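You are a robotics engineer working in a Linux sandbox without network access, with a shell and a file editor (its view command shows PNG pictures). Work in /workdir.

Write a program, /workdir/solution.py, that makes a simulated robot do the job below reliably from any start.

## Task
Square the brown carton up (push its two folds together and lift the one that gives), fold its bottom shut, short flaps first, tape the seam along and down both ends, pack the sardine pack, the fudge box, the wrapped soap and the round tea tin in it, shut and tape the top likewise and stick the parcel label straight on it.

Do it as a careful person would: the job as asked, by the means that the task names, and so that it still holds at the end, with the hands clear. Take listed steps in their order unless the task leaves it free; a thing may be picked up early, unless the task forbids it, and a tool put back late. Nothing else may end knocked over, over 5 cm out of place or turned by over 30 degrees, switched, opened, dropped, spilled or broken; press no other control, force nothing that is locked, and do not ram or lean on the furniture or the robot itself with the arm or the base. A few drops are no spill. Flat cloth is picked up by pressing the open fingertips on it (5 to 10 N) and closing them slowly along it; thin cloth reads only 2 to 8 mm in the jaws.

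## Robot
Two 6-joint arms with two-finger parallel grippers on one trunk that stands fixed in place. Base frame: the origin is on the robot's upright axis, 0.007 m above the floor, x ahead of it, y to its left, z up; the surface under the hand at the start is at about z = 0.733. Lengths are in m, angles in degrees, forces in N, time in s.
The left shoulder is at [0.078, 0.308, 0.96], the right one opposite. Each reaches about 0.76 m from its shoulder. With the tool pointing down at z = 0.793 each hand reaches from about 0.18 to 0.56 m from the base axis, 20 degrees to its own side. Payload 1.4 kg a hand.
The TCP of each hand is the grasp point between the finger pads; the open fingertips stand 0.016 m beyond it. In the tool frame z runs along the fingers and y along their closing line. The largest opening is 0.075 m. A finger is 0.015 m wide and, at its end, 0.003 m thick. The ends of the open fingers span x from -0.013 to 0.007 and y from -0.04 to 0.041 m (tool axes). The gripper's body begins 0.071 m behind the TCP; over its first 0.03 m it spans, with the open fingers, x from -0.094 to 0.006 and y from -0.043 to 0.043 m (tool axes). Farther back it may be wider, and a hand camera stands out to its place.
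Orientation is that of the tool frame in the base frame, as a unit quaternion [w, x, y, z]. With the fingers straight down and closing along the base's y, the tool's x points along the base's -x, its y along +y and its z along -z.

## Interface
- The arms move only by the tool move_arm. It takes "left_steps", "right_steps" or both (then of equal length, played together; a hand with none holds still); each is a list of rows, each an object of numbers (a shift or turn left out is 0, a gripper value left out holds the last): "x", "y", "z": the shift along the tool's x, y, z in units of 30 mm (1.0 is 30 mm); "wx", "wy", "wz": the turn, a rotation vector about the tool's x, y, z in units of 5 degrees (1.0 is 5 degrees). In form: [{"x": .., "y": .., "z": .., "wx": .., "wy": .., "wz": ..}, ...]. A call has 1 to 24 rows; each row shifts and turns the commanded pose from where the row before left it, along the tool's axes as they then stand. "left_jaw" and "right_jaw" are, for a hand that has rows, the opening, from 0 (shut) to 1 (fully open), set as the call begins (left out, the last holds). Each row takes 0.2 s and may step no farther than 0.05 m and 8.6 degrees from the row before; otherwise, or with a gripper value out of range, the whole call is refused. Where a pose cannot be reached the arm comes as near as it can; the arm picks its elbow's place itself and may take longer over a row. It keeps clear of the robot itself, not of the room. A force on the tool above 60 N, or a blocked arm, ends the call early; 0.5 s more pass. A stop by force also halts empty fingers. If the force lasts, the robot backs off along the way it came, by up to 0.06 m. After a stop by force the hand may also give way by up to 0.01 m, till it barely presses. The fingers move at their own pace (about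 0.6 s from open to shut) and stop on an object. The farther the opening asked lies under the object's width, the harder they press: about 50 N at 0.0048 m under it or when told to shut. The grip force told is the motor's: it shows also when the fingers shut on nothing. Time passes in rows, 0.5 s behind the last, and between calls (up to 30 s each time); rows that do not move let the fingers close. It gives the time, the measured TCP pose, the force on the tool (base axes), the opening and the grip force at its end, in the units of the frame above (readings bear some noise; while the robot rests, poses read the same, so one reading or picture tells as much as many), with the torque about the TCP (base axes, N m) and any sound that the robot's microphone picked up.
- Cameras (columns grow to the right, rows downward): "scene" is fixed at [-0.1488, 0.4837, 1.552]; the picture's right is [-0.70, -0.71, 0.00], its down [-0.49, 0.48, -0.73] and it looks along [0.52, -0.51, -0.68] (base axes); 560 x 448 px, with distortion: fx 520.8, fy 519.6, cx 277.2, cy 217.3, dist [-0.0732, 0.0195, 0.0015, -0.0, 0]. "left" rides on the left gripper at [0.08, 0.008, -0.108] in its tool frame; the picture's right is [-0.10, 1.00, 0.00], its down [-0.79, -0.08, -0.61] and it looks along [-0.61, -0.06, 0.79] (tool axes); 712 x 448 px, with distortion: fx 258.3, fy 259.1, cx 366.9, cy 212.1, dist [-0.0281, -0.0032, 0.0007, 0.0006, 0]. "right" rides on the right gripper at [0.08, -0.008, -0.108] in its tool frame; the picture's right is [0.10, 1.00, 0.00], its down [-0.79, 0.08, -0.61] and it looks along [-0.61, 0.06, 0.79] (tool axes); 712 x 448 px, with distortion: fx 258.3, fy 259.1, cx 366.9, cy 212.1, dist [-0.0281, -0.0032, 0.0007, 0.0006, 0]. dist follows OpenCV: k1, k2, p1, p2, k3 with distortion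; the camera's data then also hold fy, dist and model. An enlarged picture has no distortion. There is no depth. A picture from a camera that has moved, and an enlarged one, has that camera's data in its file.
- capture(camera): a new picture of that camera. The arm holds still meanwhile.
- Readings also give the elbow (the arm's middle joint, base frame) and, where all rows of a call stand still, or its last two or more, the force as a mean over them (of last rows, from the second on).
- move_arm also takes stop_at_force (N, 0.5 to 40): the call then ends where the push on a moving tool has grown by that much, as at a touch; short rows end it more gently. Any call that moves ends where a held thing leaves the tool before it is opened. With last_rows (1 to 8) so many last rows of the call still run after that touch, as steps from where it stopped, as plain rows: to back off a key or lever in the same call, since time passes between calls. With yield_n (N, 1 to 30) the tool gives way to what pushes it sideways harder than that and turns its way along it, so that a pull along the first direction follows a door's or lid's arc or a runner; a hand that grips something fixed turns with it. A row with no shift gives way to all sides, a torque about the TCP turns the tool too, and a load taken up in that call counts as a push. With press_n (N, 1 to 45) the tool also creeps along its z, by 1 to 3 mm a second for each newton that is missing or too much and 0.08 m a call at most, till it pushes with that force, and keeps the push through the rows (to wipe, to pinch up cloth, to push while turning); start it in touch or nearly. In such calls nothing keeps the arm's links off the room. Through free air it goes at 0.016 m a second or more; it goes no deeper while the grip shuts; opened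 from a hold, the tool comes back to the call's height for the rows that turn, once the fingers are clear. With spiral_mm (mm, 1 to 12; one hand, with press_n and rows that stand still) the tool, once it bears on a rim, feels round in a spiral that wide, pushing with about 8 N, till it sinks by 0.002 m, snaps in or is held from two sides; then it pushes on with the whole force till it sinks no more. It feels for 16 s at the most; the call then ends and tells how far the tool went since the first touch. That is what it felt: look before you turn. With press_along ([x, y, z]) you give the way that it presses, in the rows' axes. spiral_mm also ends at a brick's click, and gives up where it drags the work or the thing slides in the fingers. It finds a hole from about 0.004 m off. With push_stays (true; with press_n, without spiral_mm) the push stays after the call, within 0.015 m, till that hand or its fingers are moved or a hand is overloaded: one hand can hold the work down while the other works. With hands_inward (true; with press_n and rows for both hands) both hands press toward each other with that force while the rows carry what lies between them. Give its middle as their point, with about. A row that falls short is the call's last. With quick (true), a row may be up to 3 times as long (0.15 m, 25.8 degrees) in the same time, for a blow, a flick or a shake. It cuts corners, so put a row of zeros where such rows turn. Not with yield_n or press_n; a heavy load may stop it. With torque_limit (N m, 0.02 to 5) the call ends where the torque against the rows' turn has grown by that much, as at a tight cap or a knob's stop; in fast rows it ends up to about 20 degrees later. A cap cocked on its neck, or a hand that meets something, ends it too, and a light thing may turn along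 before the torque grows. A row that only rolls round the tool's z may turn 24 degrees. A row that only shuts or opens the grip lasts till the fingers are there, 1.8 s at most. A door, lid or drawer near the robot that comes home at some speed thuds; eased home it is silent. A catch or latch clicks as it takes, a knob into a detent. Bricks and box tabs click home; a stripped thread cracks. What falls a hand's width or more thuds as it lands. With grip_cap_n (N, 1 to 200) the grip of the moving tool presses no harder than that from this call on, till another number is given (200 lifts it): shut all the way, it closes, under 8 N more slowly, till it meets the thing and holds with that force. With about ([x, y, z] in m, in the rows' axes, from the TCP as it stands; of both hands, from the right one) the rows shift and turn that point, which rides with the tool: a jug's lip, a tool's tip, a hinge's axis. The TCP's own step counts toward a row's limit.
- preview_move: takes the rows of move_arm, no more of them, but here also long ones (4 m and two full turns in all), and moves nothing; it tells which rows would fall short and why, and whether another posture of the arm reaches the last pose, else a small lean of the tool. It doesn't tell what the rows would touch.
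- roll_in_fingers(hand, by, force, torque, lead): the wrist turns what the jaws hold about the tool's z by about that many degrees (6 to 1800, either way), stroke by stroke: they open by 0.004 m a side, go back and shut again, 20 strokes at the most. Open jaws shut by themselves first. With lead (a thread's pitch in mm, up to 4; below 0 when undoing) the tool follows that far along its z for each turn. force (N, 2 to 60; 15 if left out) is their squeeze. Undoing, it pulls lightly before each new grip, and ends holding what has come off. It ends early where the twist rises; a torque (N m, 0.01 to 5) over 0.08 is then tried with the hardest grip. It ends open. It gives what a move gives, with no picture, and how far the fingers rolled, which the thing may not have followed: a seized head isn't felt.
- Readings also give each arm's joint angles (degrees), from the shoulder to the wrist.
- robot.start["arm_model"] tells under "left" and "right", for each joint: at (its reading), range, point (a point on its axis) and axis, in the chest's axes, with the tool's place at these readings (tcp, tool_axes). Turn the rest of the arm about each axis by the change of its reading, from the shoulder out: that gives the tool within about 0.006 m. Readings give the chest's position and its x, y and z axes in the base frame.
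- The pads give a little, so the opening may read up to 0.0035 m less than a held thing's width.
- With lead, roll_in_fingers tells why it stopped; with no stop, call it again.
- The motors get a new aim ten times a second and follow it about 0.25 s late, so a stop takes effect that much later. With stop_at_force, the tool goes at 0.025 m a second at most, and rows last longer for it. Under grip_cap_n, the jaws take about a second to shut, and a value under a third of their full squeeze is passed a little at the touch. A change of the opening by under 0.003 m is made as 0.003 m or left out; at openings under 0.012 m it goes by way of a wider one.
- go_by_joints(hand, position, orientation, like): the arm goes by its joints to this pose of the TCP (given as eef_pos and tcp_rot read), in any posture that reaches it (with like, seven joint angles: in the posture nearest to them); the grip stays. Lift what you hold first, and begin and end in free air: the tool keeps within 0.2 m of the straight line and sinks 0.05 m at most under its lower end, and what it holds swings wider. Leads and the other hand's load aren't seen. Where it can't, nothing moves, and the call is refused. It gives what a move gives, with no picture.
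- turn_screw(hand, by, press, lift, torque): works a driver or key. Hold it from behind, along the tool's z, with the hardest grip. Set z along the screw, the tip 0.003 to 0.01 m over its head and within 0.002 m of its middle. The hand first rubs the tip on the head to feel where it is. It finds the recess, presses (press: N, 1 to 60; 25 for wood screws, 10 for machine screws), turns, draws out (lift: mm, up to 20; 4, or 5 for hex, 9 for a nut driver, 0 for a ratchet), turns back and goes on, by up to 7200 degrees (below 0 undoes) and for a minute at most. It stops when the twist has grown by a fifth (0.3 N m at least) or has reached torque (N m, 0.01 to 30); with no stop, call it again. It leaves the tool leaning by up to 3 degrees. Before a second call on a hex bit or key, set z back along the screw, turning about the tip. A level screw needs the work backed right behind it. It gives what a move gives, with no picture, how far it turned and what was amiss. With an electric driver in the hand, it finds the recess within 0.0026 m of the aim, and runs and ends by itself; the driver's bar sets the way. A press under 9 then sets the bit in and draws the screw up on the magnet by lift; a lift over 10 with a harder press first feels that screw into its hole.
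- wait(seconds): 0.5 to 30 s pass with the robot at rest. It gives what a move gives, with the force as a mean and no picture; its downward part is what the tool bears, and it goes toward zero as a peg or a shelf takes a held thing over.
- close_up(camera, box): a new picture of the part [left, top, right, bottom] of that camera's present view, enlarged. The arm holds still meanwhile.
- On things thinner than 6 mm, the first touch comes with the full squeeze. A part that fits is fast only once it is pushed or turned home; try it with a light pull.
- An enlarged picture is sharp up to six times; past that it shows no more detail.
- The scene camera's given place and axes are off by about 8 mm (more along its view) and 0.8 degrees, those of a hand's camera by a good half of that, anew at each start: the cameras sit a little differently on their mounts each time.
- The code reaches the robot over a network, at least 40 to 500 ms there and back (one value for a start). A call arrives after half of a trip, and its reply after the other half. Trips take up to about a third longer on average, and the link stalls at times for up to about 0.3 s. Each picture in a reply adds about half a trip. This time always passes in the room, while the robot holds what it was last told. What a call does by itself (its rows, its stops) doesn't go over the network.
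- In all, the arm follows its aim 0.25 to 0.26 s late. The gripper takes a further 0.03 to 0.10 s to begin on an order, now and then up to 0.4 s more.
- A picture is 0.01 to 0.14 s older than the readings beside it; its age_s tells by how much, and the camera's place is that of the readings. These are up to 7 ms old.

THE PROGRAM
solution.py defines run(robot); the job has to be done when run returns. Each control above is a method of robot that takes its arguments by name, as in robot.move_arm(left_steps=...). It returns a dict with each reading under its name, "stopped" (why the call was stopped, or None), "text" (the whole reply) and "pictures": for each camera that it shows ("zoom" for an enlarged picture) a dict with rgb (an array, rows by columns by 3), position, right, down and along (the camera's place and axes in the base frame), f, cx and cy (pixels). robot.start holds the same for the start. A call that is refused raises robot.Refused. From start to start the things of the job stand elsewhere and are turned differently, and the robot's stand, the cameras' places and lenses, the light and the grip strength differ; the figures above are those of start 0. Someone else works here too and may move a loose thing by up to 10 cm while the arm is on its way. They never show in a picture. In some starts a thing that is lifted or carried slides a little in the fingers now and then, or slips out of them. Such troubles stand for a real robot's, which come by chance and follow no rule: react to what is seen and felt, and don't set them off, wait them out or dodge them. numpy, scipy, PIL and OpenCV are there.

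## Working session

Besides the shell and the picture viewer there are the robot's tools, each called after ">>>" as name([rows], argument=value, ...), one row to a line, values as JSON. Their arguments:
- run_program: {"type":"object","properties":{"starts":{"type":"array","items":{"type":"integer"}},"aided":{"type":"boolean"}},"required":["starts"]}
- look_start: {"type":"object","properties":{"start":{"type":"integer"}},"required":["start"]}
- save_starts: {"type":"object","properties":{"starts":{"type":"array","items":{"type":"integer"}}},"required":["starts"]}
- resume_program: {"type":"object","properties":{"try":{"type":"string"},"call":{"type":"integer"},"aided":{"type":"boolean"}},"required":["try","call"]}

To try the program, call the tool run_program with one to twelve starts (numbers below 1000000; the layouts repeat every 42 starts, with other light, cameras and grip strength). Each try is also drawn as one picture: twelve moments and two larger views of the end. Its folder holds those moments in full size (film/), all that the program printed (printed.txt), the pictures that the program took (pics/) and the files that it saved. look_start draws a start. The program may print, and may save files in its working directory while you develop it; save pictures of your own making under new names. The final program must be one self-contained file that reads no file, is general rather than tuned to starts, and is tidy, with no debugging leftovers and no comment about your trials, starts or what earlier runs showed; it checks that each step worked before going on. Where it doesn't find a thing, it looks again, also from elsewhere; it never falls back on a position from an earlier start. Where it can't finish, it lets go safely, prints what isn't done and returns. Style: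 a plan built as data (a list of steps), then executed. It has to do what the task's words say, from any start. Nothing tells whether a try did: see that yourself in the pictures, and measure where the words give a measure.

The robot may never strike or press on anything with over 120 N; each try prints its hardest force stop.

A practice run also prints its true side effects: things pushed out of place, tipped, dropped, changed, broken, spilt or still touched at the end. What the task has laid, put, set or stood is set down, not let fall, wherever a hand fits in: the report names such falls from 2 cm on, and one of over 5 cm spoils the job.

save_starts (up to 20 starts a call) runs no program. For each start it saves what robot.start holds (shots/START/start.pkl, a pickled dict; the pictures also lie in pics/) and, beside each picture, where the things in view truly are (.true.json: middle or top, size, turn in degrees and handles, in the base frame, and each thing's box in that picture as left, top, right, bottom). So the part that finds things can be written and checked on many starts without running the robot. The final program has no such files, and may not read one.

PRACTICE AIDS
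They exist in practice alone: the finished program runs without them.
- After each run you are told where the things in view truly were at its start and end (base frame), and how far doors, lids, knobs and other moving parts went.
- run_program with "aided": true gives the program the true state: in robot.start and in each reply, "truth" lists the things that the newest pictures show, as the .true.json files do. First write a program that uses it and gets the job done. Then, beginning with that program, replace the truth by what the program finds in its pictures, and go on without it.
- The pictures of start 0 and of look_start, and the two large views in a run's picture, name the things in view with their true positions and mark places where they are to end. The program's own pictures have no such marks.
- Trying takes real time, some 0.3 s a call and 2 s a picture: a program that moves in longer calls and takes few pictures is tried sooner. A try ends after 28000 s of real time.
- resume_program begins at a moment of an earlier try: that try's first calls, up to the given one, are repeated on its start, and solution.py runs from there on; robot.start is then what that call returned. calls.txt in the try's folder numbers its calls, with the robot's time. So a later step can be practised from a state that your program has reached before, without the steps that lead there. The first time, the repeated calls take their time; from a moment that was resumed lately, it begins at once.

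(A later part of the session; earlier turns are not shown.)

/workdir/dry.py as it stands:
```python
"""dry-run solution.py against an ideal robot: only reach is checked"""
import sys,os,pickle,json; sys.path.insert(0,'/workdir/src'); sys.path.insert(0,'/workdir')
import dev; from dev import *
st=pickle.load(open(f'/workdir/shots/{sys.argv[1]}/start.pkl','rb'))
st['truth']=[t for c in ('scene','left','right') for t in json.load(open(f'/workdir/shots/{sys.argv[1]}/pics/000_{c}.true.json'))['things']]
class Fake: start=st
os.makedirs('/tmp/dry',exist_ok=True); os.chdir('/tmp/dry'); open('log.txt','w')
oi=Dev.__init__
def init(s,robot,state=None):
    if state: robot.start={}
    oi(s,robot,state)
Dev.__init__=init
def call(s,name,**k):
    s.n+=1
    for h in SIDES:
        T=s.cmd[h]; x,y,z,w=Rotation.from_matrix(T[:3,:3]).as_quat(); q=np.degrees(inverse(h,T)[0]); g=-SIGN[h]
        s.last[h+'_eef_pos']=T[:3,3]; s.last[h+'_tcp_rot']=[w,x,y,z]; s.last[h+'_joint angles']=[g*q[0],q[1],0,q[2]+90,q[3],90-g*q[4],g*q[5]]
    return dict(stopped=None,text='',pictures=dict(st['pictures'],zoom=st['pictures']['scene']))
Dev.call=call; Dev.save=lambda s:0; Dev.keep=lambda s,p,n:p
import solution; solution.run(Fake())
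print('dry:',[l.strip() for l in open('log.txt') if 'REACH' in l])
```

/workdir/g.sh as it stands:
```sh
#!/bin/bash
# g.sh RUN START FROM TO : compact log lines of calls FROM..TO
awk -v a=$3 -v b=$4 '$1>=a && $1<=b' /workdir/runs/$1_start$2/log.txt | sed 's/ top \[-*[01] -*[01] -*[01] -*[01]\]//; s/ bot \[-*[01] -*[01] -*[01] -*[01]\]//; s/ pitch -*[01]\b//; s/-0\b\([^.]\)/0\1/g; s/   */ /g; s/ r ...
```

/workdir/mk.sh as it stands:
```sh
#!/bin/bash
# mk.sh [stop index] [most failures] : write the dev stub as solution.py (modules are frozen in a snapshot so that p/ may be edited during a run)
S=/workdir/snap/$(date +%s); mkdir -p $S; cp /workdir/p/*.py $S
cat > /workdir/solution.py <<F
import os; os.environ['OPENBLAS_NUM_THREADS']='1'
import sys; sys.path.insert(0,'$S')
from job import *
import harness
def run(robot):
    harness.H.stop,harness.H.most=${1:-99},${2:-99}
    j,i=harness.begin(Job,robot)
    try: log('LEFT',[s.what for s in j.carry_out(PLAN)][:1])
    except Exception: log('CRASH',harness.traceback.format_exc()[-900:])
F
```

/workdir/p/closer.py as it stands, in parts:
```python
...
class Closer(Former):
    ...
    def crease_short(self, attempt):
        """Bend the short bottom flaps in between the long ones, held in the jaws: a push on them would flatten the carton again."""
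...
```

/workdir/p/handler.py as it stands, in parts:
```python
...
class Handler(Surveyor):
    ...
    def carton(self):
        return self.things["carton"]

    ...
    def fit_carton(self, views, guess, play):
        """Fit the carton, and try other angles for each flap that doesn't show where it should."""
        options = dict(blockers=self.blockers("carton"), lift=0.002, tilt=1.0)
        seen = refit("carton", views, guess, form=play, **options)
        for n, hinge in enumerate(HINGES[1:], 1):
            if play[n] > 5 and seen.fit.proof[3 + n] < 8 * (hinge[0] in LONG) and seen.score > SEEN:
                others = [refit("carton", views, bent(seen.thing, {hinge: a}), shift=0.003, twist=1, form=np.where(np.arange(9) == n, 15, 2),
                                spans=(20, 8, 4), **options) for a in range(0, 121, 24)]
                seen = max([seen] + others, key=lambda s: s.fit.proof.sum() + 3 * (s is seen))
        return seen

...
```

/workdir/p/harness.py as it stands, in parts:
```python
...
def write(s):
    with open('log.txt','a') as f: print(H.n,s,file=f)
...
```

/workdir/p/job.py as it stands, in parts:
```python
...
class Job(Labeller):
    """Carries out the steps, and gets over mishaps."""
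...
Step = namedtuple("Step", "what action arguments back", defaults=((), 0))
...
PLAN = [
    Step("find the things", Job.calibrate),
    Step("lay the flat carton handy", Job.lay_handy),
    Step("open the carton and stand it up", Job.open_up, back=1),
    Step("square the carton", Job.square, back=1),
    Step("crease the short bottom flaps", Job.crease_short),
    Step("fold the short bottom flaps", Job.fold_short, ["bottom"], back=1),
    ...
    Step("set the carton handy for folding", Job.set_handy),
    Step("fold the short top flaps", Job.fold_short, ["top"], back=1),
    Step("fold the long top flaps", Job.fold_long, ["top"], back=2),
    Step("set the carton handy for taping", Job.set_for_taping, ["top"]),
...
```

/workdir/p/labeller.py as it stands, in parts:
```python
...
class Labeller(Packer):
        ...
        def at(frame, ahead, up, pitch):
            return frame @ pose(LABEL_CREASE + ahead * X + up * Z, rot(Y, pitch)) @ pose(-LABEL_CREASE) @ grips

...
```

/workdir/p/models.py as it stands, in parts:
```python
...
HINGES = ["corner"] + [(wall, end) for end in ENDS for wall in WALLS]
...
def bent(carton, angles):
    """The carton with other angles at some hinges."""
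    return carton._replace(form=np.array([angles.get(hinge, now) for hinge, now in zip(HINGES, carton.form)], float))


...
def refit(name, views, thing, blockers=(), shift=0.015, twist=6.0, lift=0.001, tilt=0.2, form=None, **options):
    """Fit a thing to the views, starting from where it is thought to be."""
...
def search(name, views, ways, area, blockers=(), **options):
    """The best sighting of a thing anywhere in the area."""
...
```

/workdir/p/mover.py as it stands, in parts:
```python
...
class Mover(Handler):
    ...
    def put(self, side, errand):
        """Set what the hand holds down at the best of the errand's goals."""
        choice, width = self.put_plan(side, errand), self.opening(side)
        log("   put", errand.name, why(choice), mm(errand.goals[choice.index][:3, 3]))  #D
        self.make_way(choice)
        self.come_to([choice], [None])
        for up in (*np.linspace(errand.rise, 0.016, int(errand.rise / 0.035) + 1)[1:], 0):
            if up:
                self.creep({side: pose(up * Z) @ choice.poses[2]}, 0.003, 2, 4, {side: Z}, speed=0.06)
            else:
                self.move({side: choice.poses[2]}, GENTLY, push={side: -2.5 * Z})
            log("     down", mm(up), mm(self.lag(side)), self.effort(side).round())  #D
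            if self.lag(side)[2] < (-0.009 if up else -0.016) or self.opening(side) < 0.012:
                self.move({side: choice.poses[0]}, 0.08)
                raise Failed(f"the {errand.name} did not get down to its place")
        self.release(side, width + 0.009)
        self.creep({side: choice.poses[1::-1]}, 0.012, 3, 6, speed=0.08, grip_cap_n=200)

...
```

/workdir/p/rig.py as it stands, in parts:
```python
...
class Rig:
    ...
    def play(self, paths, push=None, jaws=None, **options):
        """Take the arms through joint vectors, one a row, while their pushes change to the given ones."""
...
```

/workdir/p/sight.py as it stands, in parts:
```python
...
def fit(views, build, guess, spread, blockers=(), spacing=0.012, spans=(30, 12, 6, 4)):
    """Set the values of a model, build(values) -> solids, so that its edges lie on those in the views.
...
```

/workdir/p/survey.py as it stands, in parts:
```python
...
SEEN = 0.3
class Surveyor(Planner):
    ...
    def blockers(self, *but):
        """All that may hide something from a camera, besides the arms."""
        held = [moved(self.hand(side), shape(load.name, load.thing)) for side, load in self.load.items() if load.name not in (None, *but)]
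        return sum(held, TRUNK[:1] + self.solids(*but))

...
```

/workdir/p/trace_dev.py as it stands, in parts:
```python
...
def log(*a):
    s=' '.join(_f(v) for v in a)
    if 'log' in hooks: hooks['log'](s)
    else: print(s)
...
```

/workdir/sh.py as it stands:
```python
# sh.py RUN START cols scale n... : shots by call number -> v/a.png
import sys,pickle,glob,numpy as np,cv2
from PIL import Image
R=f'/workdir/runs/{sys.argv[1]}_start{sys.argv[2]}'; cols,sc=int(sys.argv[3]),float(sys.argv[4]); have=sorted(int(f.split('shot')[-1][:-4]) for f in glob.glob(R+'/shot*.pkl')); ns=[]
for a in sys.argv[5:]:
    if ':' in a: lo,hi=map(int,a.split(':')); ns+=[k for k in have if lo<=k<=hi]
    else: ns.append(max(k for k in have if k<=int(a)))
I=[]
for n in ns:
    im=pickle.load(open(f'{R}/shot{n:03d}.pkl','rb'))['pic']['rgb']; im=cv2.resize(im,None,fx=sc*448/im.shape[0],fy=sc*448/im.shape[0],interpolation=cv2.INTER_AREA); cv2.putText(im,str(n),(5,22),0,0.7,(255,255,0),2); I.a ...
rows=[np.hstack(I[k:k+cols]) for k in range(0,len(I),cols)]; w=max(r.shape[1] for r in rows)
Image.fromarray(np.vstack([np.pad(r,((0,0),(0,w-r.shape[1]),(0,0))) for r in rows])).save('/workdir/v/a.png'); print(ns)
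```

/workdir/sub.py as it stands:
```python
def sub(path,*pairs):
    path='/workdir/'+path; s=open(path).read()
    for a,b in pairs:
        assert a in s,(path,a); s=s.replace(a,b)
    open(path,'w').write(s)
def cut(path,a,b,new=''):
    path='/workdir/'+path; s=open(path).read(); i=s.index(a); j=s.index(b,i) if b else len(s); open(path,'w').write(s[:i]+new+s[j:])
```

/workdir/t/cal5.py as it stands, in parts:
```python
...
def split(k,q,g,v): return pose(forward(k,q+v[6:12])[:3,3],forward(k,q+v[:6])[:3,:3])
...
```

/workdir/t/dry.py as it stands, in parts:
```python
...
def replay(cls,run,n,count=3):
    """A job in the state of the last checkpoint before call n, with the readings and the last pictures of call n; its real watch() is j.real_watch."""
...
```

```bash
cd /workdir && cat p/closer.py
```

```text
from former import *

# ---------------------------------------------------------------- folding the flaps shut

# What it usually takes at a fingertip to fold a flap, and the most that is tried.
SHORT_FORCES, LONG_FORCES = (3.5, 9), (6.5, 14)

# A long flap keeps the short ones down when it is half shut. Two that are no more than ajar can be pressed shut with one open hand.
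HALF_SHUT, AJAR = 50, 40

# The middle of the fingers' slanting backs, in the tool frame.
BACKS = np.array([-0.048, 0, -0.0235])


def spring_back(most):
    """The angle at which a flap comes to rest after it was folded this far."""
    return 0.66 * (most - 12)


def seam_frame(carton):
    """A level frame in the middle of the upper end's shut face, with x along the seam towards the robot's left."""
    along = unit(carton.pose[:3, 0] * [1, 1, 0])
    middle = np.mean([carton_plates(carton)[wall].pose[:3, 3] for wall in WALLS], 0) + (HEIGHT + CARD) / 2 * Z
    return pose(middle, axes(Z, along * np.sign(along @ [-0.5, 0.87, 0])))


def touching(plate, points, turns):
    """Tool poses with the shut tips at points on a plate, backed off till the hand just touches it; and by how far."""
    balls, poses = np.vstack(hand_parts(0)), tip_at(apply(plate.pose, points), turns)
    local = carry(inv(plate.pose) @ poses, balls)
    over = (np.abs(local[..., 0]) < plate.half[0] + 0.004) & (np.abs(local[..., 2]) < plate.half[2] + 0.006)
    back = np.where(over, plate.half[1] + balls[:, 3] - local[..., 1], 0).max(-1)
    return pose(back[..., None] * plate.pose[:3, 1]) @ poses, back


class Closer(Former):
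    """Folds an end of the carton shut."""

    def stroke(self, side, hinge, cartons, turns, spots, prefer, others, swept=()):
        """The best way for a hand to come to a flap and push it through the carton's states, while the other arm takes these postures.

        Of the turns, one is picked for the stroke's second half, and then another to begin with."""
        plates = [carton_plates(carton) for carton in cartons]
        flaps, solids, count = [P.pop(hinge) for P in plates], self.solids("carton"), len(cartons)
        plates[-1].update(enumerate(swept))

        def stages_for(numbers, runs, spots):
            poses, backs = zip(*[touching(flaps[n], spots, R) for n, R in zip(numbers, runs)])
            stages = [Stage(P, 0, solids, list(plates[n].values()), other=others[n]) for n, P in zip(numbers, poses)]
            return stages, (np.array(backs) ** 2).mean(0) / 0.015 ** 2

        stages, cost = stages_for(range(count // 2 + 1, count), [turns] * count, spots)
        best = self.choose(side, stages, prefer + cost).index
        swing = logm(turns[best].T @ turns)
        near = np.flatnonzero((np.linalg.norm(swing, axis=1) < 1) & (spots == spots[best]).all(1))
        shares = np.clip(1.2 - 1.2 * np.arange(count) / (count // 2 + 1), 0, 1)
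        stages, cost = stages_for(range(count), [turns[best] @ expm(share * swing[near]) for share in shares], spots[best])
        outward = flaps[0].pose[:3, 1]
        coming = [Stage(pose(0.03 * outward + 0.05 * Z) @ stages[0].poses, 0, solids + shape("carton", cartons[0]), other=others[0]),
                  stages[0]._replace(poses=pose(0.015 * outward) @ stages[0].poses)]
        return self.choose(side, coming + stages, 0.5 * (prefer[near] + prefer[best]) + cost + (swing[near] ** 2).sum(1))

    def short_strokes(self, carton, end, most):
        """The hands push the short flaps towards each other at their middles, which leaves the carton square and in place."""
        along, plates = seam_frame(carton)[:3, 0], carton_plates(carton)
        hinges = [(wall, end) for wall in sorted(SHORT, key=lambda wall: -plates[wall].pose[:3, 3] @ along)]
        cartons = [bent(carton, dict(zip(hinges, pair))) for pair in np.linspace([angle(carton, hinge) for hinge in hinges], most, 9)]
        choices, others, spots = [], [None] * 9, np.tile((0.06 - FLAP / 2) * Z, (len(ANY_TURN), 1))
        for side, hinge in zip(SIDES, hinges):
            choices.append(self.stroke(side, hinge, cartons, ANY_TURN, spots, np.zeros(len(spots)), others))
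            others = self.arms[side].inverse(choices[-1].poses[2:])[0]
        return hinges, cartons, choices

    def bridge(self, carton, hinge, others):
        """The right hand's way to hold both short flaps down with its fingers' slanting backs, while the left one bends a long flap."""
        S = seam_frame(carton)
        aside = -carton_plates(carton)[hinge[0]].pose[:3, 1]
        lean, twist, off = grid(range(-12, 13, 4), range(-20, 21, 4), (0.014, 0.02, 0.026, 0.032, 0.038)).T
        turns = S[:3, :3] @ rot(Z, 180 + twist) @ rot(X, lean) @ rot(Y, 225)
        down = pose(S[:3, 3] + off[:, None] * aside - 0.001 * Z - turns @ BACKS, turns)
        held = carton_plates(bent(carton, {hinge: HALF_SHUT}))
        stages = [Stage(P, 0, self.solids("carton"), [held[wall, hinge[1]] for wall in LONG], other=q) for q in others for P in (pose(0.1 * Z) @ down, down)]
        return self.choose("right", stages, (twist / 30) ** 2 + (lean / 25) ** 2)

    def long_bend(self, carton, hinge, waiting=None):
        """How the left hand bends a long flap in its jaws, which doesn't shove the carton as a push would; and the carton then.

        The right hand holds the short flaps down, unless it is waiting in the given posture on the other long flap."""
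        carton = bent(carton, {(wall, hinge[1]): 90 for wall in SHORT})
        if angle(carton, hinge) > AJAR - 8:
            return [], carton
        cartons = [bent(carton, {hinge: a}) for a in (*np.linspace(angle(carton, hinge), HALF_SHUT, 3), HALF_SHUT + 21)]
        if flap_angles(carton, LONG, hinge[1]).max() > 20:
            return [self.pinch_for("left", hinge, cartons, [waiting] * 5, slip_out=True)], cartons[-1]
        waiting = self.arms["right"].inverse(self.bridge(carton, hinge, [None]).poses[1])[0]
        pinch = self.pinch_for("left", hinge, cartons, [waiting] * 4, slip_out=True)
        return [pinch, self.bridge(carton, hinge, self.arms["left"].inverse(pinch.poses[[1, 3]])[0])], cartons[-1]

    def long_stroke(self, carton, hinge, other=None):
        """The right tip's way to shut a bent long flap, leaving room for the other one to follow; and the carton's states."""
        cartons, along = [bent(carton, {hinge: a}) for a in np.linspace(angle(carton, hinge), 91, 3)], seam_frame(carton)[:3, 0]
        turns, off = np.tile(ANY_TURN, (3, 1, 1)), np.repeat([0.01, -0.015, -0.04], len(ANY_TURN))
        spots = np.outer(off * np.sign(carton_plates(carton)[hinge].pose[:3, 0] @ along), X) + (0.064 - FLAP / 2) * Z
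        prefer, facing = 8 * np.maximum(0, 0.4 - turns[:, :, 2] @ along) ** 2 + ((off + 0.02) / 0.05) ** 2, (LONG[hinge[0] == LONG[0]], hinge[1])
        swept = [carton_plates(bent(carton, {facing: a}))[facing] for a in (35, 55, 75) if a > angle(carton, facing)]
        return self.stroke("right", hinge, cartons, turns, spots, prefer, [other, None, None], swept), cartons

    def long_cost(self, carton, hinges):
        """What it costs to fold the long flaps in this order. One that is bent already should come first."""
        cost, waiting = max(0, angle(carton, hinges[1]) - angle(carton, hinges[0]) - 5) / 2, None
        for hinge in hinges:
            choices, carton = self.long_bend(carton, hinge, waiting)
            stroke, (*_, carton) = self.long_stroke(carton, hinge)
            cost, waiting = cost + sum(choice.cost for choice in choices + [stroke]), self.arms["right"].inverse(stroke.poses[-1])[0]
        return cost

    def push_flaps(self, hinges, cartons, ways):
        """Take the hands along their ways, a pose for each state of the carton, and push as hard as their flaps need.

        Short flaps wedge between the long ones if the carton isn't quite square; they square it when the push is taken off."""
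        hinges, short = dict(zip(ways, hinges)), hinges[0][0] in SHORT
        force, most = SHORT_FORCES if short else LONG_FORCES
        for n, carton in enumerate(cartons[1:], 1):
            inward = {side: -carton_plates(carton)[hinge].pose[:3, 1] for side, hinge in hinges.items()}
            for _ in range(4):
                self.creep({side: way[n] for side, way in ways.items()}, 0.005, 2, 6, inward, speed=0.06, push={side: force * inward[side] for side in ways})
                behind = np.mean([self.lag(side) @ inward[side] for side in ways])
                log("     push", n, force, [(mm(self.lag(k)), self.effort(k).round()) for k in ways])  #D
                force = np.clip(force + 200 * behind, 2, most)
                if short and behind > 0.004:
                    self.ease(*ways)
                if behind < (0.003 if carton is cartons[-1] else 0.008):
                    rest = {hinge: max(spring_back(angle(carton, hinge)), angle(self.carton, hinge)) for hinge in hinges.values()}
                    self.things["carton"] = bent(self.carton, rest)
                    break
            if n % 2 == (len(cartons) - 1) % 2:  #D
                self.shoot("scene", corners(shape("carton", carton)))  #D
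                peek("truth", ([round(angle(carton, h)) for h in hinges.values()]))  #D
            if behind > 0.015:
                self.move({side: way[n::-1] for side, way in ways.items()})
                raise Failed("a flap does not give")

    def crease_short(self, attempt):
        """Bend the short bottom flaps in between the long ones, held in the jaws: a push on them would flatten the carton again."""
        for hinge in ((wall, "bottom") for wall in SHORT):
            carton = self.watch()
            if angle(carton, hinge) < 24:
                cartons = [bent(carton, {hinge: a}) for a in (angle(carton, hinge), 25, 42, 57, 33)]
                choice = cheapest(self.pinch_for(side, hinge, cartons) for side in SIDES)
                log("   crease", why(choice))  #D
                self.make_way(choice)
                self.pinch(carton, [choice])
                self.creep({choice.side: choice.poses[2:5]}, 0.003, 2, 4, speed=0.07, push={choice.side: -Z})
                self.wait(2)
                self.shoot("scene")  #D
                peek("truth", (mm(self.lag(choice.side)), self.effort(choice.side).round()))  #D
                self.move({choice.side: choice.poses[5]}, 0.07)
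                self.things["carton"] = cartons[-1]
                self.let_go([choice])
        if flap_angles(self.watch(), SHORT, "bottom").min() < 22:
            raise Failed("a short flap did not stay bent")

    def fold_short(self, attempt, end):
        """Fold the short flaps in, and on beyond shut, so that they spring back as little as may be."""
        carton = self.watch()
        if flap_angles(carton, SHORT, end).min() < 62:
            hinges, cartons, choices = self.short_strokes(carton, end, 132 if end == "bottom" else 116)
            log("   short", why(*choices))  #D
            self.come_to(choices)
            self.check_still(carton)
            self.move({c.side: c.poses[1] for c in choices})
            self.creep({c.side: c.poses[2] for c in choices}, 0.003, 2, 4, speed=0.06)
            self.push_flaps(hinges, cartons, {c.side: c.poses[2:] for c in choices})
            self.wait(2)
            back = [n for n, c in enumerate(cartons, 2) if angle(c, hinges[0]) > 90][::-1]
            self.move({c.side: [*c.poses[back], self.drawn_back(c.side, c.poses[back[-1]], 0.11)] for c in choices})
            self.step_back()
            if flap_angles(self.watch(), SHORT, end).min() < 60 - 3 * attempt:
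                raise Failed("the short flaps sprang back too far")

    def let_rise(self, hinge):
        """Take the right tip off a long flap, along the way on which that springs back."""
        rise = np.array([(0.002, 0.017), (0.009, 0.033), (0.02, 0.05)]) @ [carton_plates(self.carton)[hinge[0]].pose[:3, 1], Z]
        self.bias["right"] = np.zeros(6)
        self.move({"right": self.hand("right")}, rest=1)
        self.move({"right": pose(rise) @ self.hand("right")}, 0.06)
        self.things["carton"] = bent(self.carton, {hinge: spring_back(90)})
        self.move({"right": self.drawn_back("right", self.hand("right"), 0.04)})

    def shut_long(self, hinge, held):
        """Fold a long flap, and leave the right tip on it. That tip may be holding the other one down at first."""
        carton = self.carton
        choices, after = self.long_bend(carton, hinge, held and self.joints("right"))
        log("   long", hinge, why(*choices))  #D
        if choices:
            pinch = choices[0]
            if not held:
                self.make_way(pinch)
            self.pinch(carton, [pinch])
            for bridge in choices[1:]:
                self.come_to([bridge])
                self.creep({"right": bridge.poses[1]}, 0.003, 3, 5, speed=0.07, push={"right": -2 * Z})
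                self.creep({"left": pinch.poses[2:4]}, 0.004, 2, 5, speed=0.05, push={"left": -5 * Z})
                self.move({"right": bridge.poses[0]})
            self.creep({"left": pinch.poses[2 * len(choices):5]}, 0.004, 2, 5, speed=0.05, push={"left": -5 * Z})
            self.shoot("scene", corners(shape("carton", carton)))  #D
            peek("truth", ("bent", mm(self.opening("left")), mm(self.lag("left")), self.effort("left").round()))  #D
            self.things["carton"] = after
        if held:
            self.let_rise(held)
        if angle(self.watch(free=()), hinge) < angle(after, hinge) - 14:
            raise Failed("a long flap did not bend")
        stroke, cartons = self.long_stroke(self.carton, hinge, self.joints("left"))
        self.come_to([stroke])
        self.move({"right": stroke.poses[1]})
        self.creep({"right": stroke.poses[2]}, 0.003, 2, 4, speed=0.06)
        if choices:
            self.move({"right": stroke.poses[2]}, rest=1, push={"right": -7 * Z})
            self.release("left", LOOSE)
            self.move({"left": self.hand("left") @ inv(pinch.poses[-2]) @ pinch.poses[-1]})
        self.push_flaps([hinge], cartons, {"right": stroke.poses[2:]})
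        self.move({"right": stroke.poses[-1]}, rest=4, push={"right": -9 * Z})
        self.things["carton"] = bent(self.carton, {hinge: 90})

    def fold_long(self, attempt, end):
        """Fold the long flaps over the short ones."""
        carton = self.watch()
        if flap_angles(carton, LONG, end).min() < AJAR:
            first, second = min(([(wall, end) for wall in walls] for walls in (LONG, LONG[::-1])), key=lambda hinges: self.long_cost(carton, hinges))
            self.shut_long(first, None)
            self.shut_long(second, first)
            self.let_rise(second)
            self.step_back()
            if flap_angles(self.watch(), LONG, end).min() < AJAR:
                raise Failed("the long flaps sprang back too far")
```

```bash
cd /workdir && for r in runs/08[6-9]_* runs/090_*; do echo $r $(awk '/ short \(/{f=1; printf "| "} /STEP|FAILED/{f=0} f&&$2=="push"{printf "%s:%s ",$3,$4}' $r/log.txt); done; W=200 ./g.sh 090 7 1 9999 | awk '/STEP 16/{f=1} f' | head -48 | grep -v "push [123] "
```

```text
runs/086_start0 | 1:3.5 2:2.77 3:3.39 4:4.35 5:5.4 6:4.35 7:3.81 8:2.86 | 1:3.5 2:4.07 3:4.59 4:4.31 5:3.7 6:3 7:2.39 8:2 8:2.97 8:3.6
runs/086_start1
runs/086_start2 | 1:3.5 2:2.64 3:3.41 4:4.37 5:4.54 6:3.75 7:3.17 8:3.07 | 1:3.5 2:3.22 3:3.83 4:4.49 5:4.77 6:4.51 7:4.12 8:3.85
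runs/086_start4 | 1:3.5 2:2.64 3:3.34 4:4.21 5:5.35 5:7.9 5:10.3 5:12.5 6:14 6:14 6:14 | 1:3.5 2:2 3:2 4:2 5:2 6:2 7:2 8:2
runs/086_start7
runs/086_start8 | 1:3.5 2:2.3 3:3.32 4:4.09 5:4.41 6:3.92 7:2.58 8:2
runs/087_start2
runs/088_start7
runs/089_start4 | 1:3.5 2:2.67 3:3.23 4:3.95 5:5.01 6:6.54 7:2.45 8:2
runs/090_start1
runs/090_start10 | 1:3.5 2:2.64 3:2.84 4:2.94 5:3.02 6:2.65 7:2.79 8:2.17
runs/090_start5 | 1:3.5 2:2.45 3:3.14 4:3.68 5:5.04 5:7.21
runs/090_start7 | 1:3.5 2:2.84 3:3.84 4:5.04 5:5.51 6:4.52 7:4.52 8:3.6 | 1:3.5 2:3.77 3:5.2 4:6.14 5:3.61 6:2 7:2 8:3.56 | 1:3.5 2:4.72 2:6.61 3:7.26 4:5.52 5:4.65 6:4.87 7:6.15 7:8.57 7:9 7:9 8:9 8:9 8:9 8:9 | 1:3.5 2:2.61 3:2.79 4:3.47 5:3.91 6:4.02 7:3.07 8:2.79
runs/090_start8 | 1:3.5 2:2.5 3:3.18 4:4.32 5:5.91 6:3.76 7:3 8:2.41 | 1:3.5 2:3.49 3:4.72 4:4.76 5:4.61 6:4.03 7:3.64 8:3.05
runs/090_start9
947 STEP 16 set_handy | sim 1327 wall 1446 cpu 121
953 see 0.82/0.82 452 [411 -199 52] yaw 115 roll -1 c 90 top [2 3 -2 0] ERR [1 1 -1] -0.2 [0 1 2 -2 0 0 0 0 0]
953 short ((l 0.2) (r 0.3))
959 see 0.82/0.82 362 [409 -201 53] yaw 115 c 89 top [0 1 -2 1] ERR [0 -2 0] -0.3 [-1 -1 0 -2 0 0 0 0 0]
967 (30 28) TRUE [410 -200 53] yaw 116 c 90 top [10 1 11 1]
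972 push 4 6.14 (([0 5 6] [3 -6 -3]) ([11 -10 12] [-1 2 -1]))
973 (59 57) TRUE [442 -269 53] yaw 117 c 90 top [11 1 36 1]
975 push 5 3.61 (([-6 9 9] [0 -1 0]) ([9 -1 11] [0 2 -1]))
977 push 6 2 (([0 3 3] [1 -1 -2]) ([3 1 0] [2 3 -4]))
978 (87 87) TRUE [444 -272 53] yaw 118 c 90 top [10 2 36 1]
979 push 7 2 (([-2 6 -4] [1 0 -3]) ([2 1 -11] [3 3 -8]))
982 push 8 3.56 (([-2 4 -6] [0 1 -4]) ([6 9 -14] [6 3 -9]))
985 lag [38 -55 56] [0 0 0]
985 FAILED fold_short the left hand was held up (fold_short:173 push_flaps:126 creep:185 move:180 play:167)
988 at failure TRUE [444 -273 53] yaw 118 c 90 top [13 2 36 1]
998 see 0.68/0.68 424 [445 -274 52] yaw 118 c 90 top [64 1 59 -1] ERR [1 -1 -1] -0.2 [0 56 0 47 -1 0 0 0 0]
1004 see 0.68/0.68 425 [445 -274 51] yaw 118 c 90 top [65 1 59 -1] ERR [0 -1 -2] -0.1 [0 56 0 47 -1 0 0 0 0]
1004 shift 2.82 0 0.00097 ((l 0) (r 0.5)) [410 -200] 116 0
1011 see 0.72/0.72 247 [444 -275 54] yaw 118 c 90 top [9 1 60 1] bot [90 91 90 90] ERR [0 -3 1] -0.2 [0 0 0 48 0 0 1 0 0]
1016 ([445 -274 51] (([-5 2 -2] [4 -9 1]) ([1 -5 1] [-5 9 0]))) TRUE [444 -272 53] yaw 118 c 90 top [9 2 12 1]
1019 ([427 -237 51] (([-5 3 -2] [4 -7 1]) ([2 -2 2] [-3 9 1]))) TRUE [426 -238 53] yaw 116 c 90 top [9 2 12 1]
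1022 ([410 -200 51] (([-1 2 -2] [4 -7 2]) ([3 -4 2] [-4 8 2]))) TRUE [406 -199 53] yaw 117 c 90 top [9 1 12 1]
1029 see 0.71/0.71 467 [408 -198 52] yaw 116 c 90 top [76 2 59 1] ERR [1 0 -1] -0.2 [0 67 1 47 1 0 0 0 0]
1029 STEP 16 set_handy | sim 1434 wall 1572 cpu 138
1035 see 0.71/0.71 468 [408 -198 52] yaw 116 c 90 top [77 3 60 1] ERR [1 0 -1] -0.2 [0 69 1 48 1 0 0 0 0]
1035 short ((l 0.3) (r 0.3))
1042 see 0.72/0.72 393 [409 -199 52] yaw 116 c 90 top [8 1 66 0] ERR [3 0 -1] -0.1 [0 0 0 55 0 0 0 0 0]
1054 (87 74) TRUE [406 -199 53] yaw 116 c 90 top [6 1 42 1]
1057 push 4 5.52 (([1 3 4] [0 2 -5]) ([4 2 5] [3 -5 -6]))
1058 (97 88) TRUE [427 -243 53] yaw 116 c 90 top [-32 2 64 1]
1059 push 5 4.65 (([2 4 1] [0 2 -5]) ([4 1 -3] [4 -5 -7]))
1060 push 6 4.87 (([2 4 -3] [0 1 -6]) ([4 1 -9] [5 -5 -10]))
1062 (106 102) TRUE [427 -243 53] yaw 116 c 90 top [-24 4 64 1]
1063 push 7 6.15 (([-1 4 -7] [0 1 -7]) ([7 -3 -16] [3 -1 -10]))
1066 push 7 8.57 (([-2 5 -4] [-1 3 -8]) ([10 -3 -13] [5 -2 -14]))
1068 strain left:(100 18) right:(57 7) 3
1069 push 7 9 (([-2 4 -5] [-1 2 -9]) ([12 -3 -12] [6 -2 -13]))
1072 push 7 9 (([-3 4 -5] [-1 2 -9]) ([14 -3 -10] [6 -2 -13]))
1074 strain left:(100 18) right:(63 9) 4
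1075 push 8 9 (([-4 6 -8] [-1 3 -10]) ([17 -4 -14] [7 -3 -14]))
1077 strain left:(107 19) right:(62 9) 4
```

```bash
cd /workdir && for r in 086_start0 086_start2 090_start8 090_start7; do awk '/STEP 16/{f=1} f' runs/$r/log.txt | grep TRUE | head -2 | cut -c1-110; done; grep -h "TRUE" runs/090_start7/log.txt | sed 's/.*top/top/; s/bot.*//' | uniq -c | sed -n 8,40p | tr '\n' ' '; python3 - <<'E'
import pickle
for r,ns in (('090_start7',(953,967,973)),):
  for n in ns:
    T=pickle.load(open(f'/workdir/runs/{r}/shot{n}.pkl','rb'))['T']; print(n,[(k,T[k]['now'],T[k]['size']) for k in T if 'top flap' in k or k=='left wall'])
E
python3 sh.py 090 7 3 1.2 959 967 973
```

```text
890     (29 29) TRUE [391 -200 50] yaw 116 roll 0 pitch 0 c 90 top [30 1 23 0] bot [90 90 90 90]
894     (58 58) TRUE [391 -200 50] yaw 116 roll 0 pitch 0 c 90 top [62 1 61 0] bot [90 90 90 90]
1067     (29 27) TRUE [396 -220 51] yaw 114 roll 0 pitch 0 c 90 top [25 0 19 0] bot [90 90 90 90]
1072     (58 57) TRUE [396 -220 51] yaw 114 roll 0 pitch 0 c 90 top [56 0 54 0] bot [90 90 90 90]
1008     (27 29) TRUE [408 -212 52] yaw 114 roll 0 pitch 0 c 88 top [24 0 11 1] bot [90 90 90 90]
1012     (57 58) TRUE [408 -212 52] yaw 114 roll 0 pitch 0 c 88 top [65 0 55 1] bot [90 90 90 90]
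967     (30 28) TRUE [410 -200 53] yaw 116 roll 0 pitch 0 c 90 top [10 1 11 1] bot [90 90 90 90]
973     (59 57) TRUE [442 -269 53] yaw 117 roll 0 pitch 0 c 90 top [11 1 36 1] bot [90 90 90 90]
      2 top [1 1 -0 2]        1 top [1 1 -0 1]        1 top [1 0 -0 1]        1 top [1 0 -0 3]        1 top [1 0 -0 0]        4 top [1 2 -0 -0]       10 top [1 1 -0 1]        1 top [10 1 11 1]        1 top [11 1 36 1]        1 top [10 2 36 1]        1 top [13 2 36 1]        2 top [9 2 12 1]        1 top [9 1 12 1]        1 top [6 1 42 1]        1 top [-32 2 64 1]        1 top [-24 4 64 1]        1 top [-22 8 72 1]        4 top [-15 1 40 1]        1 top [16 1 59 1]        1 top [50 1 77 1]        1 top [98 1 98 1]        1 top [115 1 117 1]        1 top [88 70 89 -4]        1 top [90 90 90 -1]        1 top [90 90 90 71]        1 top [90 53 90 90]        3 top [87 53 88 50]        3 top [90 90 90 90]  [959, 967, 973]Traceback (most recent call last):
  File "<stdin>", line 4, in <module>
KeyError: 'size'
```

View /workdir/v/a.png

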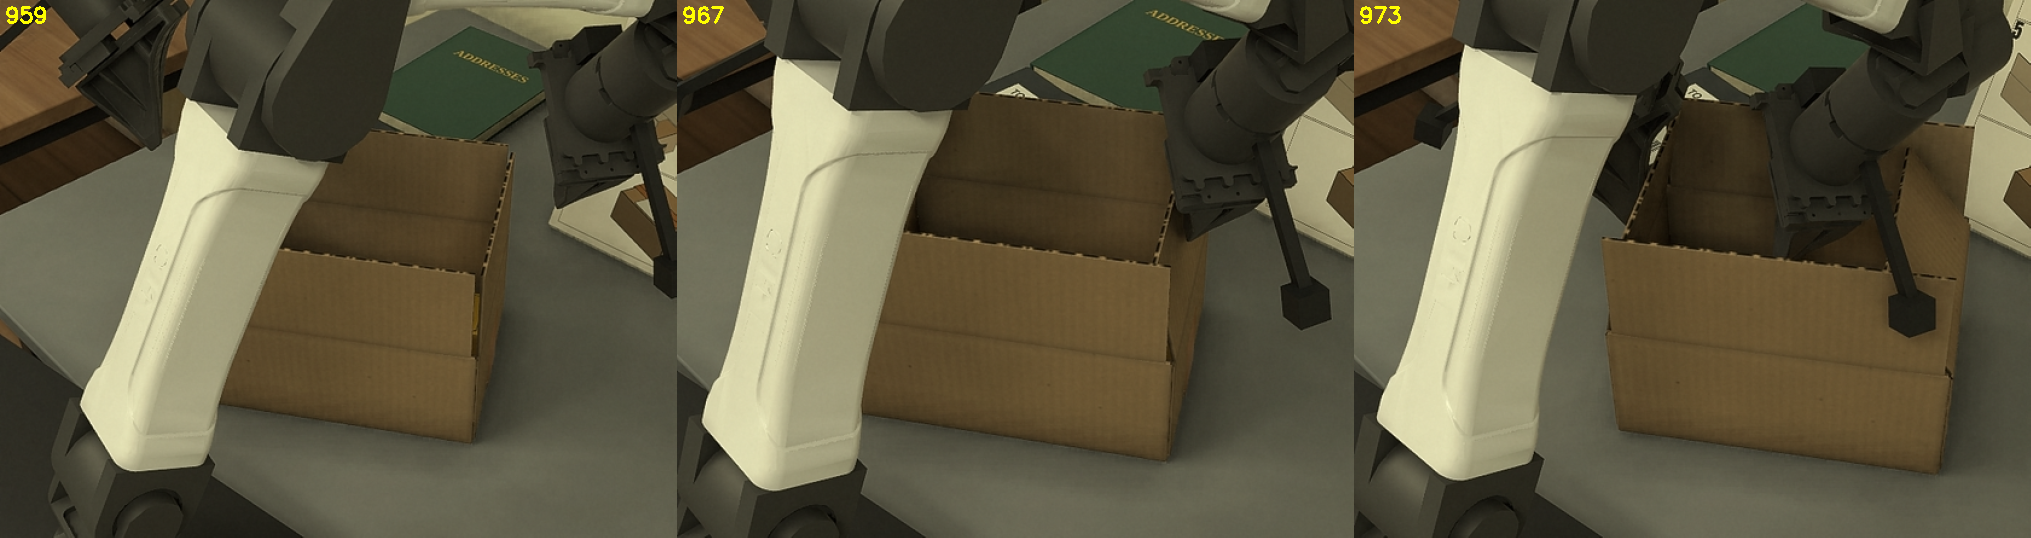

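```bash
cd /workdir && cat > t/sf1.py <<'E'
from dry import *
from job import *
import harness,re,time
from multiprocessing import Pool
def fit2(self, views, guess, play):
    options = dict(blockers=self.blockers("carton"), lift=0.002, tilt=1.0)
    seen = refit("carton", views, guess, form=play, **options); out=[seen.fit.proof[4:].round()]
    for n, hinge in enumerate(HINGES[1:], 1):
        if play[n] > 5 and seen.fit.proof[3 + n] < 8 and seen.score > SEEN:
            others = [refit("carton", views, bent(seen.thing, {hinge: a}), shift=0.003, twist=1, form=np.where(np.arange(9) == n, 15, 2),
                            spans=(20, 8, 4), **options) for a in range(0, 121, 24)]
            out.append((hinge[0],np.round([o.fit.proof.sum()-seen.fit.proof.sum() for o in others])))
            seen = max([seen] + others, key=lambda s: s.fit.proof.sum() + 3 * (s is seen))
    self.out=out; return seen
def one(a):
    run,n,ang=a; j=replay(Job,run,n); Job.fit_carton=fit2; t=j.true; g=bent(t,ang)
    c=j.real_watch(g,free=()); return run,n,np.round(t.form),np.round(c.form-t.form),j.out
C=[('090_start7',n,{('left','top'):64,('right','top'):59}) for n in (998,1029)]
for r in ('086_start0','086_start2','090_start8','090_start7','090_start5','090_start10'):
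    for l in open(f'/workdir/runs/{r}/log.txt'):
        if re.search('STEP (6 fold_short|7 fold_long|17 fold_short|18 fold_long)',l): C.append((r,int(l.split()[0]),{}))
with Pool(8) as p:
    for o in p.map(one,C): log(o[0],o[1],o[3],*o[4][(o[1] not in(998,1029)):])
E
cd t; python3 sf1.py 2>&1 | sed 's/-0\b/0/g'; grep -n "proof" ../p/sight.py
```

```text
090_start7 998 [0 0 0 -2 -1 0 0 0 0] [2 28 3 19 0 0 0 0] (left [18 19 0 0 0 2]) (right [24 23 1 -1 -7 -7])
090_start7 1029 [0 1 2 -1 0 0 0 0 0] [3 31 2 18 0 0 1 0] (left [13 13 -4 -2 -1 -10]) (right [15 15 2 3 -7 -4])
086_start0 327 [0 0 0 1 0 -1 0 -1 -1]
086_start0 410 [0 0 0 0 0 0 0 -1 -1] (left [-35 -31 -24 0 1 -2]) (right [-39 -43 -11 0 1 1])
086_start0 914 [0 -1 0 -1 0 0 0 0 0]
086_start0 995 [0 40 0 -1 0 0 0 0 0] (left [-34 -24 -15 0 0 5]) (right [-47 -47 -19 -1 -1 -4])
086_start2 487 [0 0 0 0 0 -2 0 -1 -1]
086_start2 564 [0 0 0 0 0 -1 1 0 0] (left [-44 -39 -19 -7 1 -3])
086_start2 1088 [0 -1 0 0 -1 0 0 0 0]
086_start2 1166 [0 -1 0 0 1 0 0 0 0] (left [-40 -21 -19 0 0 -1]) (right [-42 -42 -26 -5 0 1])
090_start8 393 [0 0 1 0 0 -1 -1 -1 0]
090_start8 430 [0 0 0 0 0 -1 -1 -1 1]
090_start8 513 [0 0 0 0 0 -1 0 -1 -1] (left [-29 -28 -15 1 0 1]) (right [-40 -25 -24 0 1 1])
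090_start8 1029 [0 0 0 0 -1 0 0 0 0] [10 24 32 25 0 0 0 0]
090_start8 1108 [0 -1 -1 0 1 0 0 0 0] (left [-27 -19 -19 -2 -1 -2]) (right [-28 -37 -16 0 1 -2])
090_start7 400 [0 1 0 0 0 -1 -1 0 0]
090_start7 478 [0 1 0 0 0 -1 2 -1 -1] (left [-13 -11 -8 -2 0 -7])
090_start7 1176 [0 -1 0 0 -1 0 0 0 0]
090_start7 1262 [0 -1 0 42 1 0 0 0 0] (left [-36 -23 -14 0 1 0]) (right [-20 -26 -17 -2 0 5])
090_start5 388 [1 1 1 0 0 0 -1 0 1]
090_start5 468 [1 1 1 0 0 -1 0 0 0] (left [-24 -23 -16 0 0 0]) (right [-36 -36 -23 -2 0 1])
090_start10 356 [0 1 0 0 0 -1 -1 0 2]
090_start10 433 [0 1 0 0 1 0 0 -1 -1] (left [-21 -17 -10 0 0 -1]) (right [-32 -23 -16 -1 0 1])
155:Fit = namedtuple("Fit", "values spread match count eyes grasp proof")
```

```bash
cd /workdir && cat > /tmp/e.py <<'E'
from sub import *
sub('p/handler.py',('< 8 * (hinge[0] in LONG) and','< 8 and'),('range(0, 121, 24)','range(0, 97, 24)'))
sub('p/closer.py',('''    def crease_short(self, attempt):
        """Bend the short bottom flaps in between the long ones, held in the jaws: a push on them would flatten the carton again."""
        for hinge in ((wall, "bottom") for wall in SHORT):''','''    def crease_short(self, attempt, end):
        """Bend the short flaps in between the long ones, held in the jaws: a push on them would shove or flatten the carton."""
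        for hinge in ((wall, end) for wall in SHORT):'''),('SHORT, "bottom").min() < 22','SHORT, end).min() < 22'))
sub('p/mover.py',('< (-0.009 if up else -0.016) or','< (-0.008 if up else -0.015) - 0.0015 * self.load[side].weight or'))
sub('p/job.py',('Job.crease_short),','Job.crease_short, ["bottom"]),'),
('''    Step("fold the short top flaps", Job.fold_short, ["top"], back=1),
    Step("fold the long top flaps", Job.fold_long, ["top"], back=2),''','''    Step("crease the short top flaps", Job.crease_short, ["top"], back=1),
    Step("fold the short top flaps", Job.fold_short, ["top"], back=2),
    Step("fold the long top flaps", Job.fold_long, ["top"], back=3),'''))
E
PYTHONPATH=. python3 /tmp/e.py; cat > build.py <<'E'
# build.py [out] : join the modules into one self-contained file
import re,sys
ORDER='geometry arms sight models rig planner survey handler mover former closer turner taper packer labeller job'.split()
HEAD='''"""Forms a carton, tapes its bottom, packs four goods in it, tapes its top and labels it.

PLAN, at the end of the file, lists the steps. Each step looks afresh, works out postures that both arms can take,
acts, and checks its result. Things are found by fitting their shapes to the edges in the three cameras' pictures.
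Poses are 4 x 4 matrices in the base frame; lengths are in m, forces in N, and angles in degrees, but for joints and nudges.
"""

'''
parts=[]
for m in ORDER:
    L=[l for l in open(f'/workdir/p/{m}.py').read().split('\n') if not l.rstrip().endswith('#D') and not re.match(r'from (%s) import \*'%'|'.join(ORDER),l)]
    parts.append('\n'.join(L).strip('\n'))
s=HEAD+re.sub(r'(import \w+)\n\n\n+',r'\1\n\n','\n\n\n'.join(parts))+'\n'
assert not re.search(r'\b(log|peek|why|mm)\(',s.replace('np.log(','').replace('math.log(','')),re.findall(r'.*\b(?:log|peek|why|mm)\(.*',s)
compile(s,'solution','exec'); open(sys.argv[1] if len(sys.argv)>1 else '/workdir/solution.py','w').write(s); print(len(s.split('\n')),'lines',max(map(len,s.split('\n'))),'wide')
E
python3 build.py /tmp/sol.py; python3 -m pyflakes /tmp/sol.py 2>&1 | head; python3 - <<'E'
import ast,collections
t=ast.parse(open('/tmp/sol.py').read()); c=collections.Counter()
for n in t.body:
    if isinstance(n,(ast.FunctionDef,ast.ClassDef)): c[n.name]+=1
    if isinstance(n,ast.Assign):
        for x in n.targets:
            for y in ast.walk(x):
                if isinstance(y,ast.Name): c[y.id]+=1
print('dups',[k for k,v in c.items() if v>1])
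used=collections.Counter(n.id for n in ast.walk(t) if isinstance(n,ast.Name) and isinstance(n.ctx,ast.Load)); at=collections.Counter(n.attr for n in ast.walk(t) if isinstance(n,ast.Attribute))
print('unused',[k for k in c if not used[k]],[f.name for n in t.body if isinstance(n,ast.ClassDef) for f in n.body if isinstance(f,ast.FunctionDef) and not at[f.name]])
E
nproc; free -g | head -2; ./mk.sh 99 6
```

```text
2727 lines 173 wide
python3.13: No module named pyflakes
dups []
unused ['run'] []
2
               total        used        free      shared  buff/cache   available
Mem:               3           0           3           0           0           3
```

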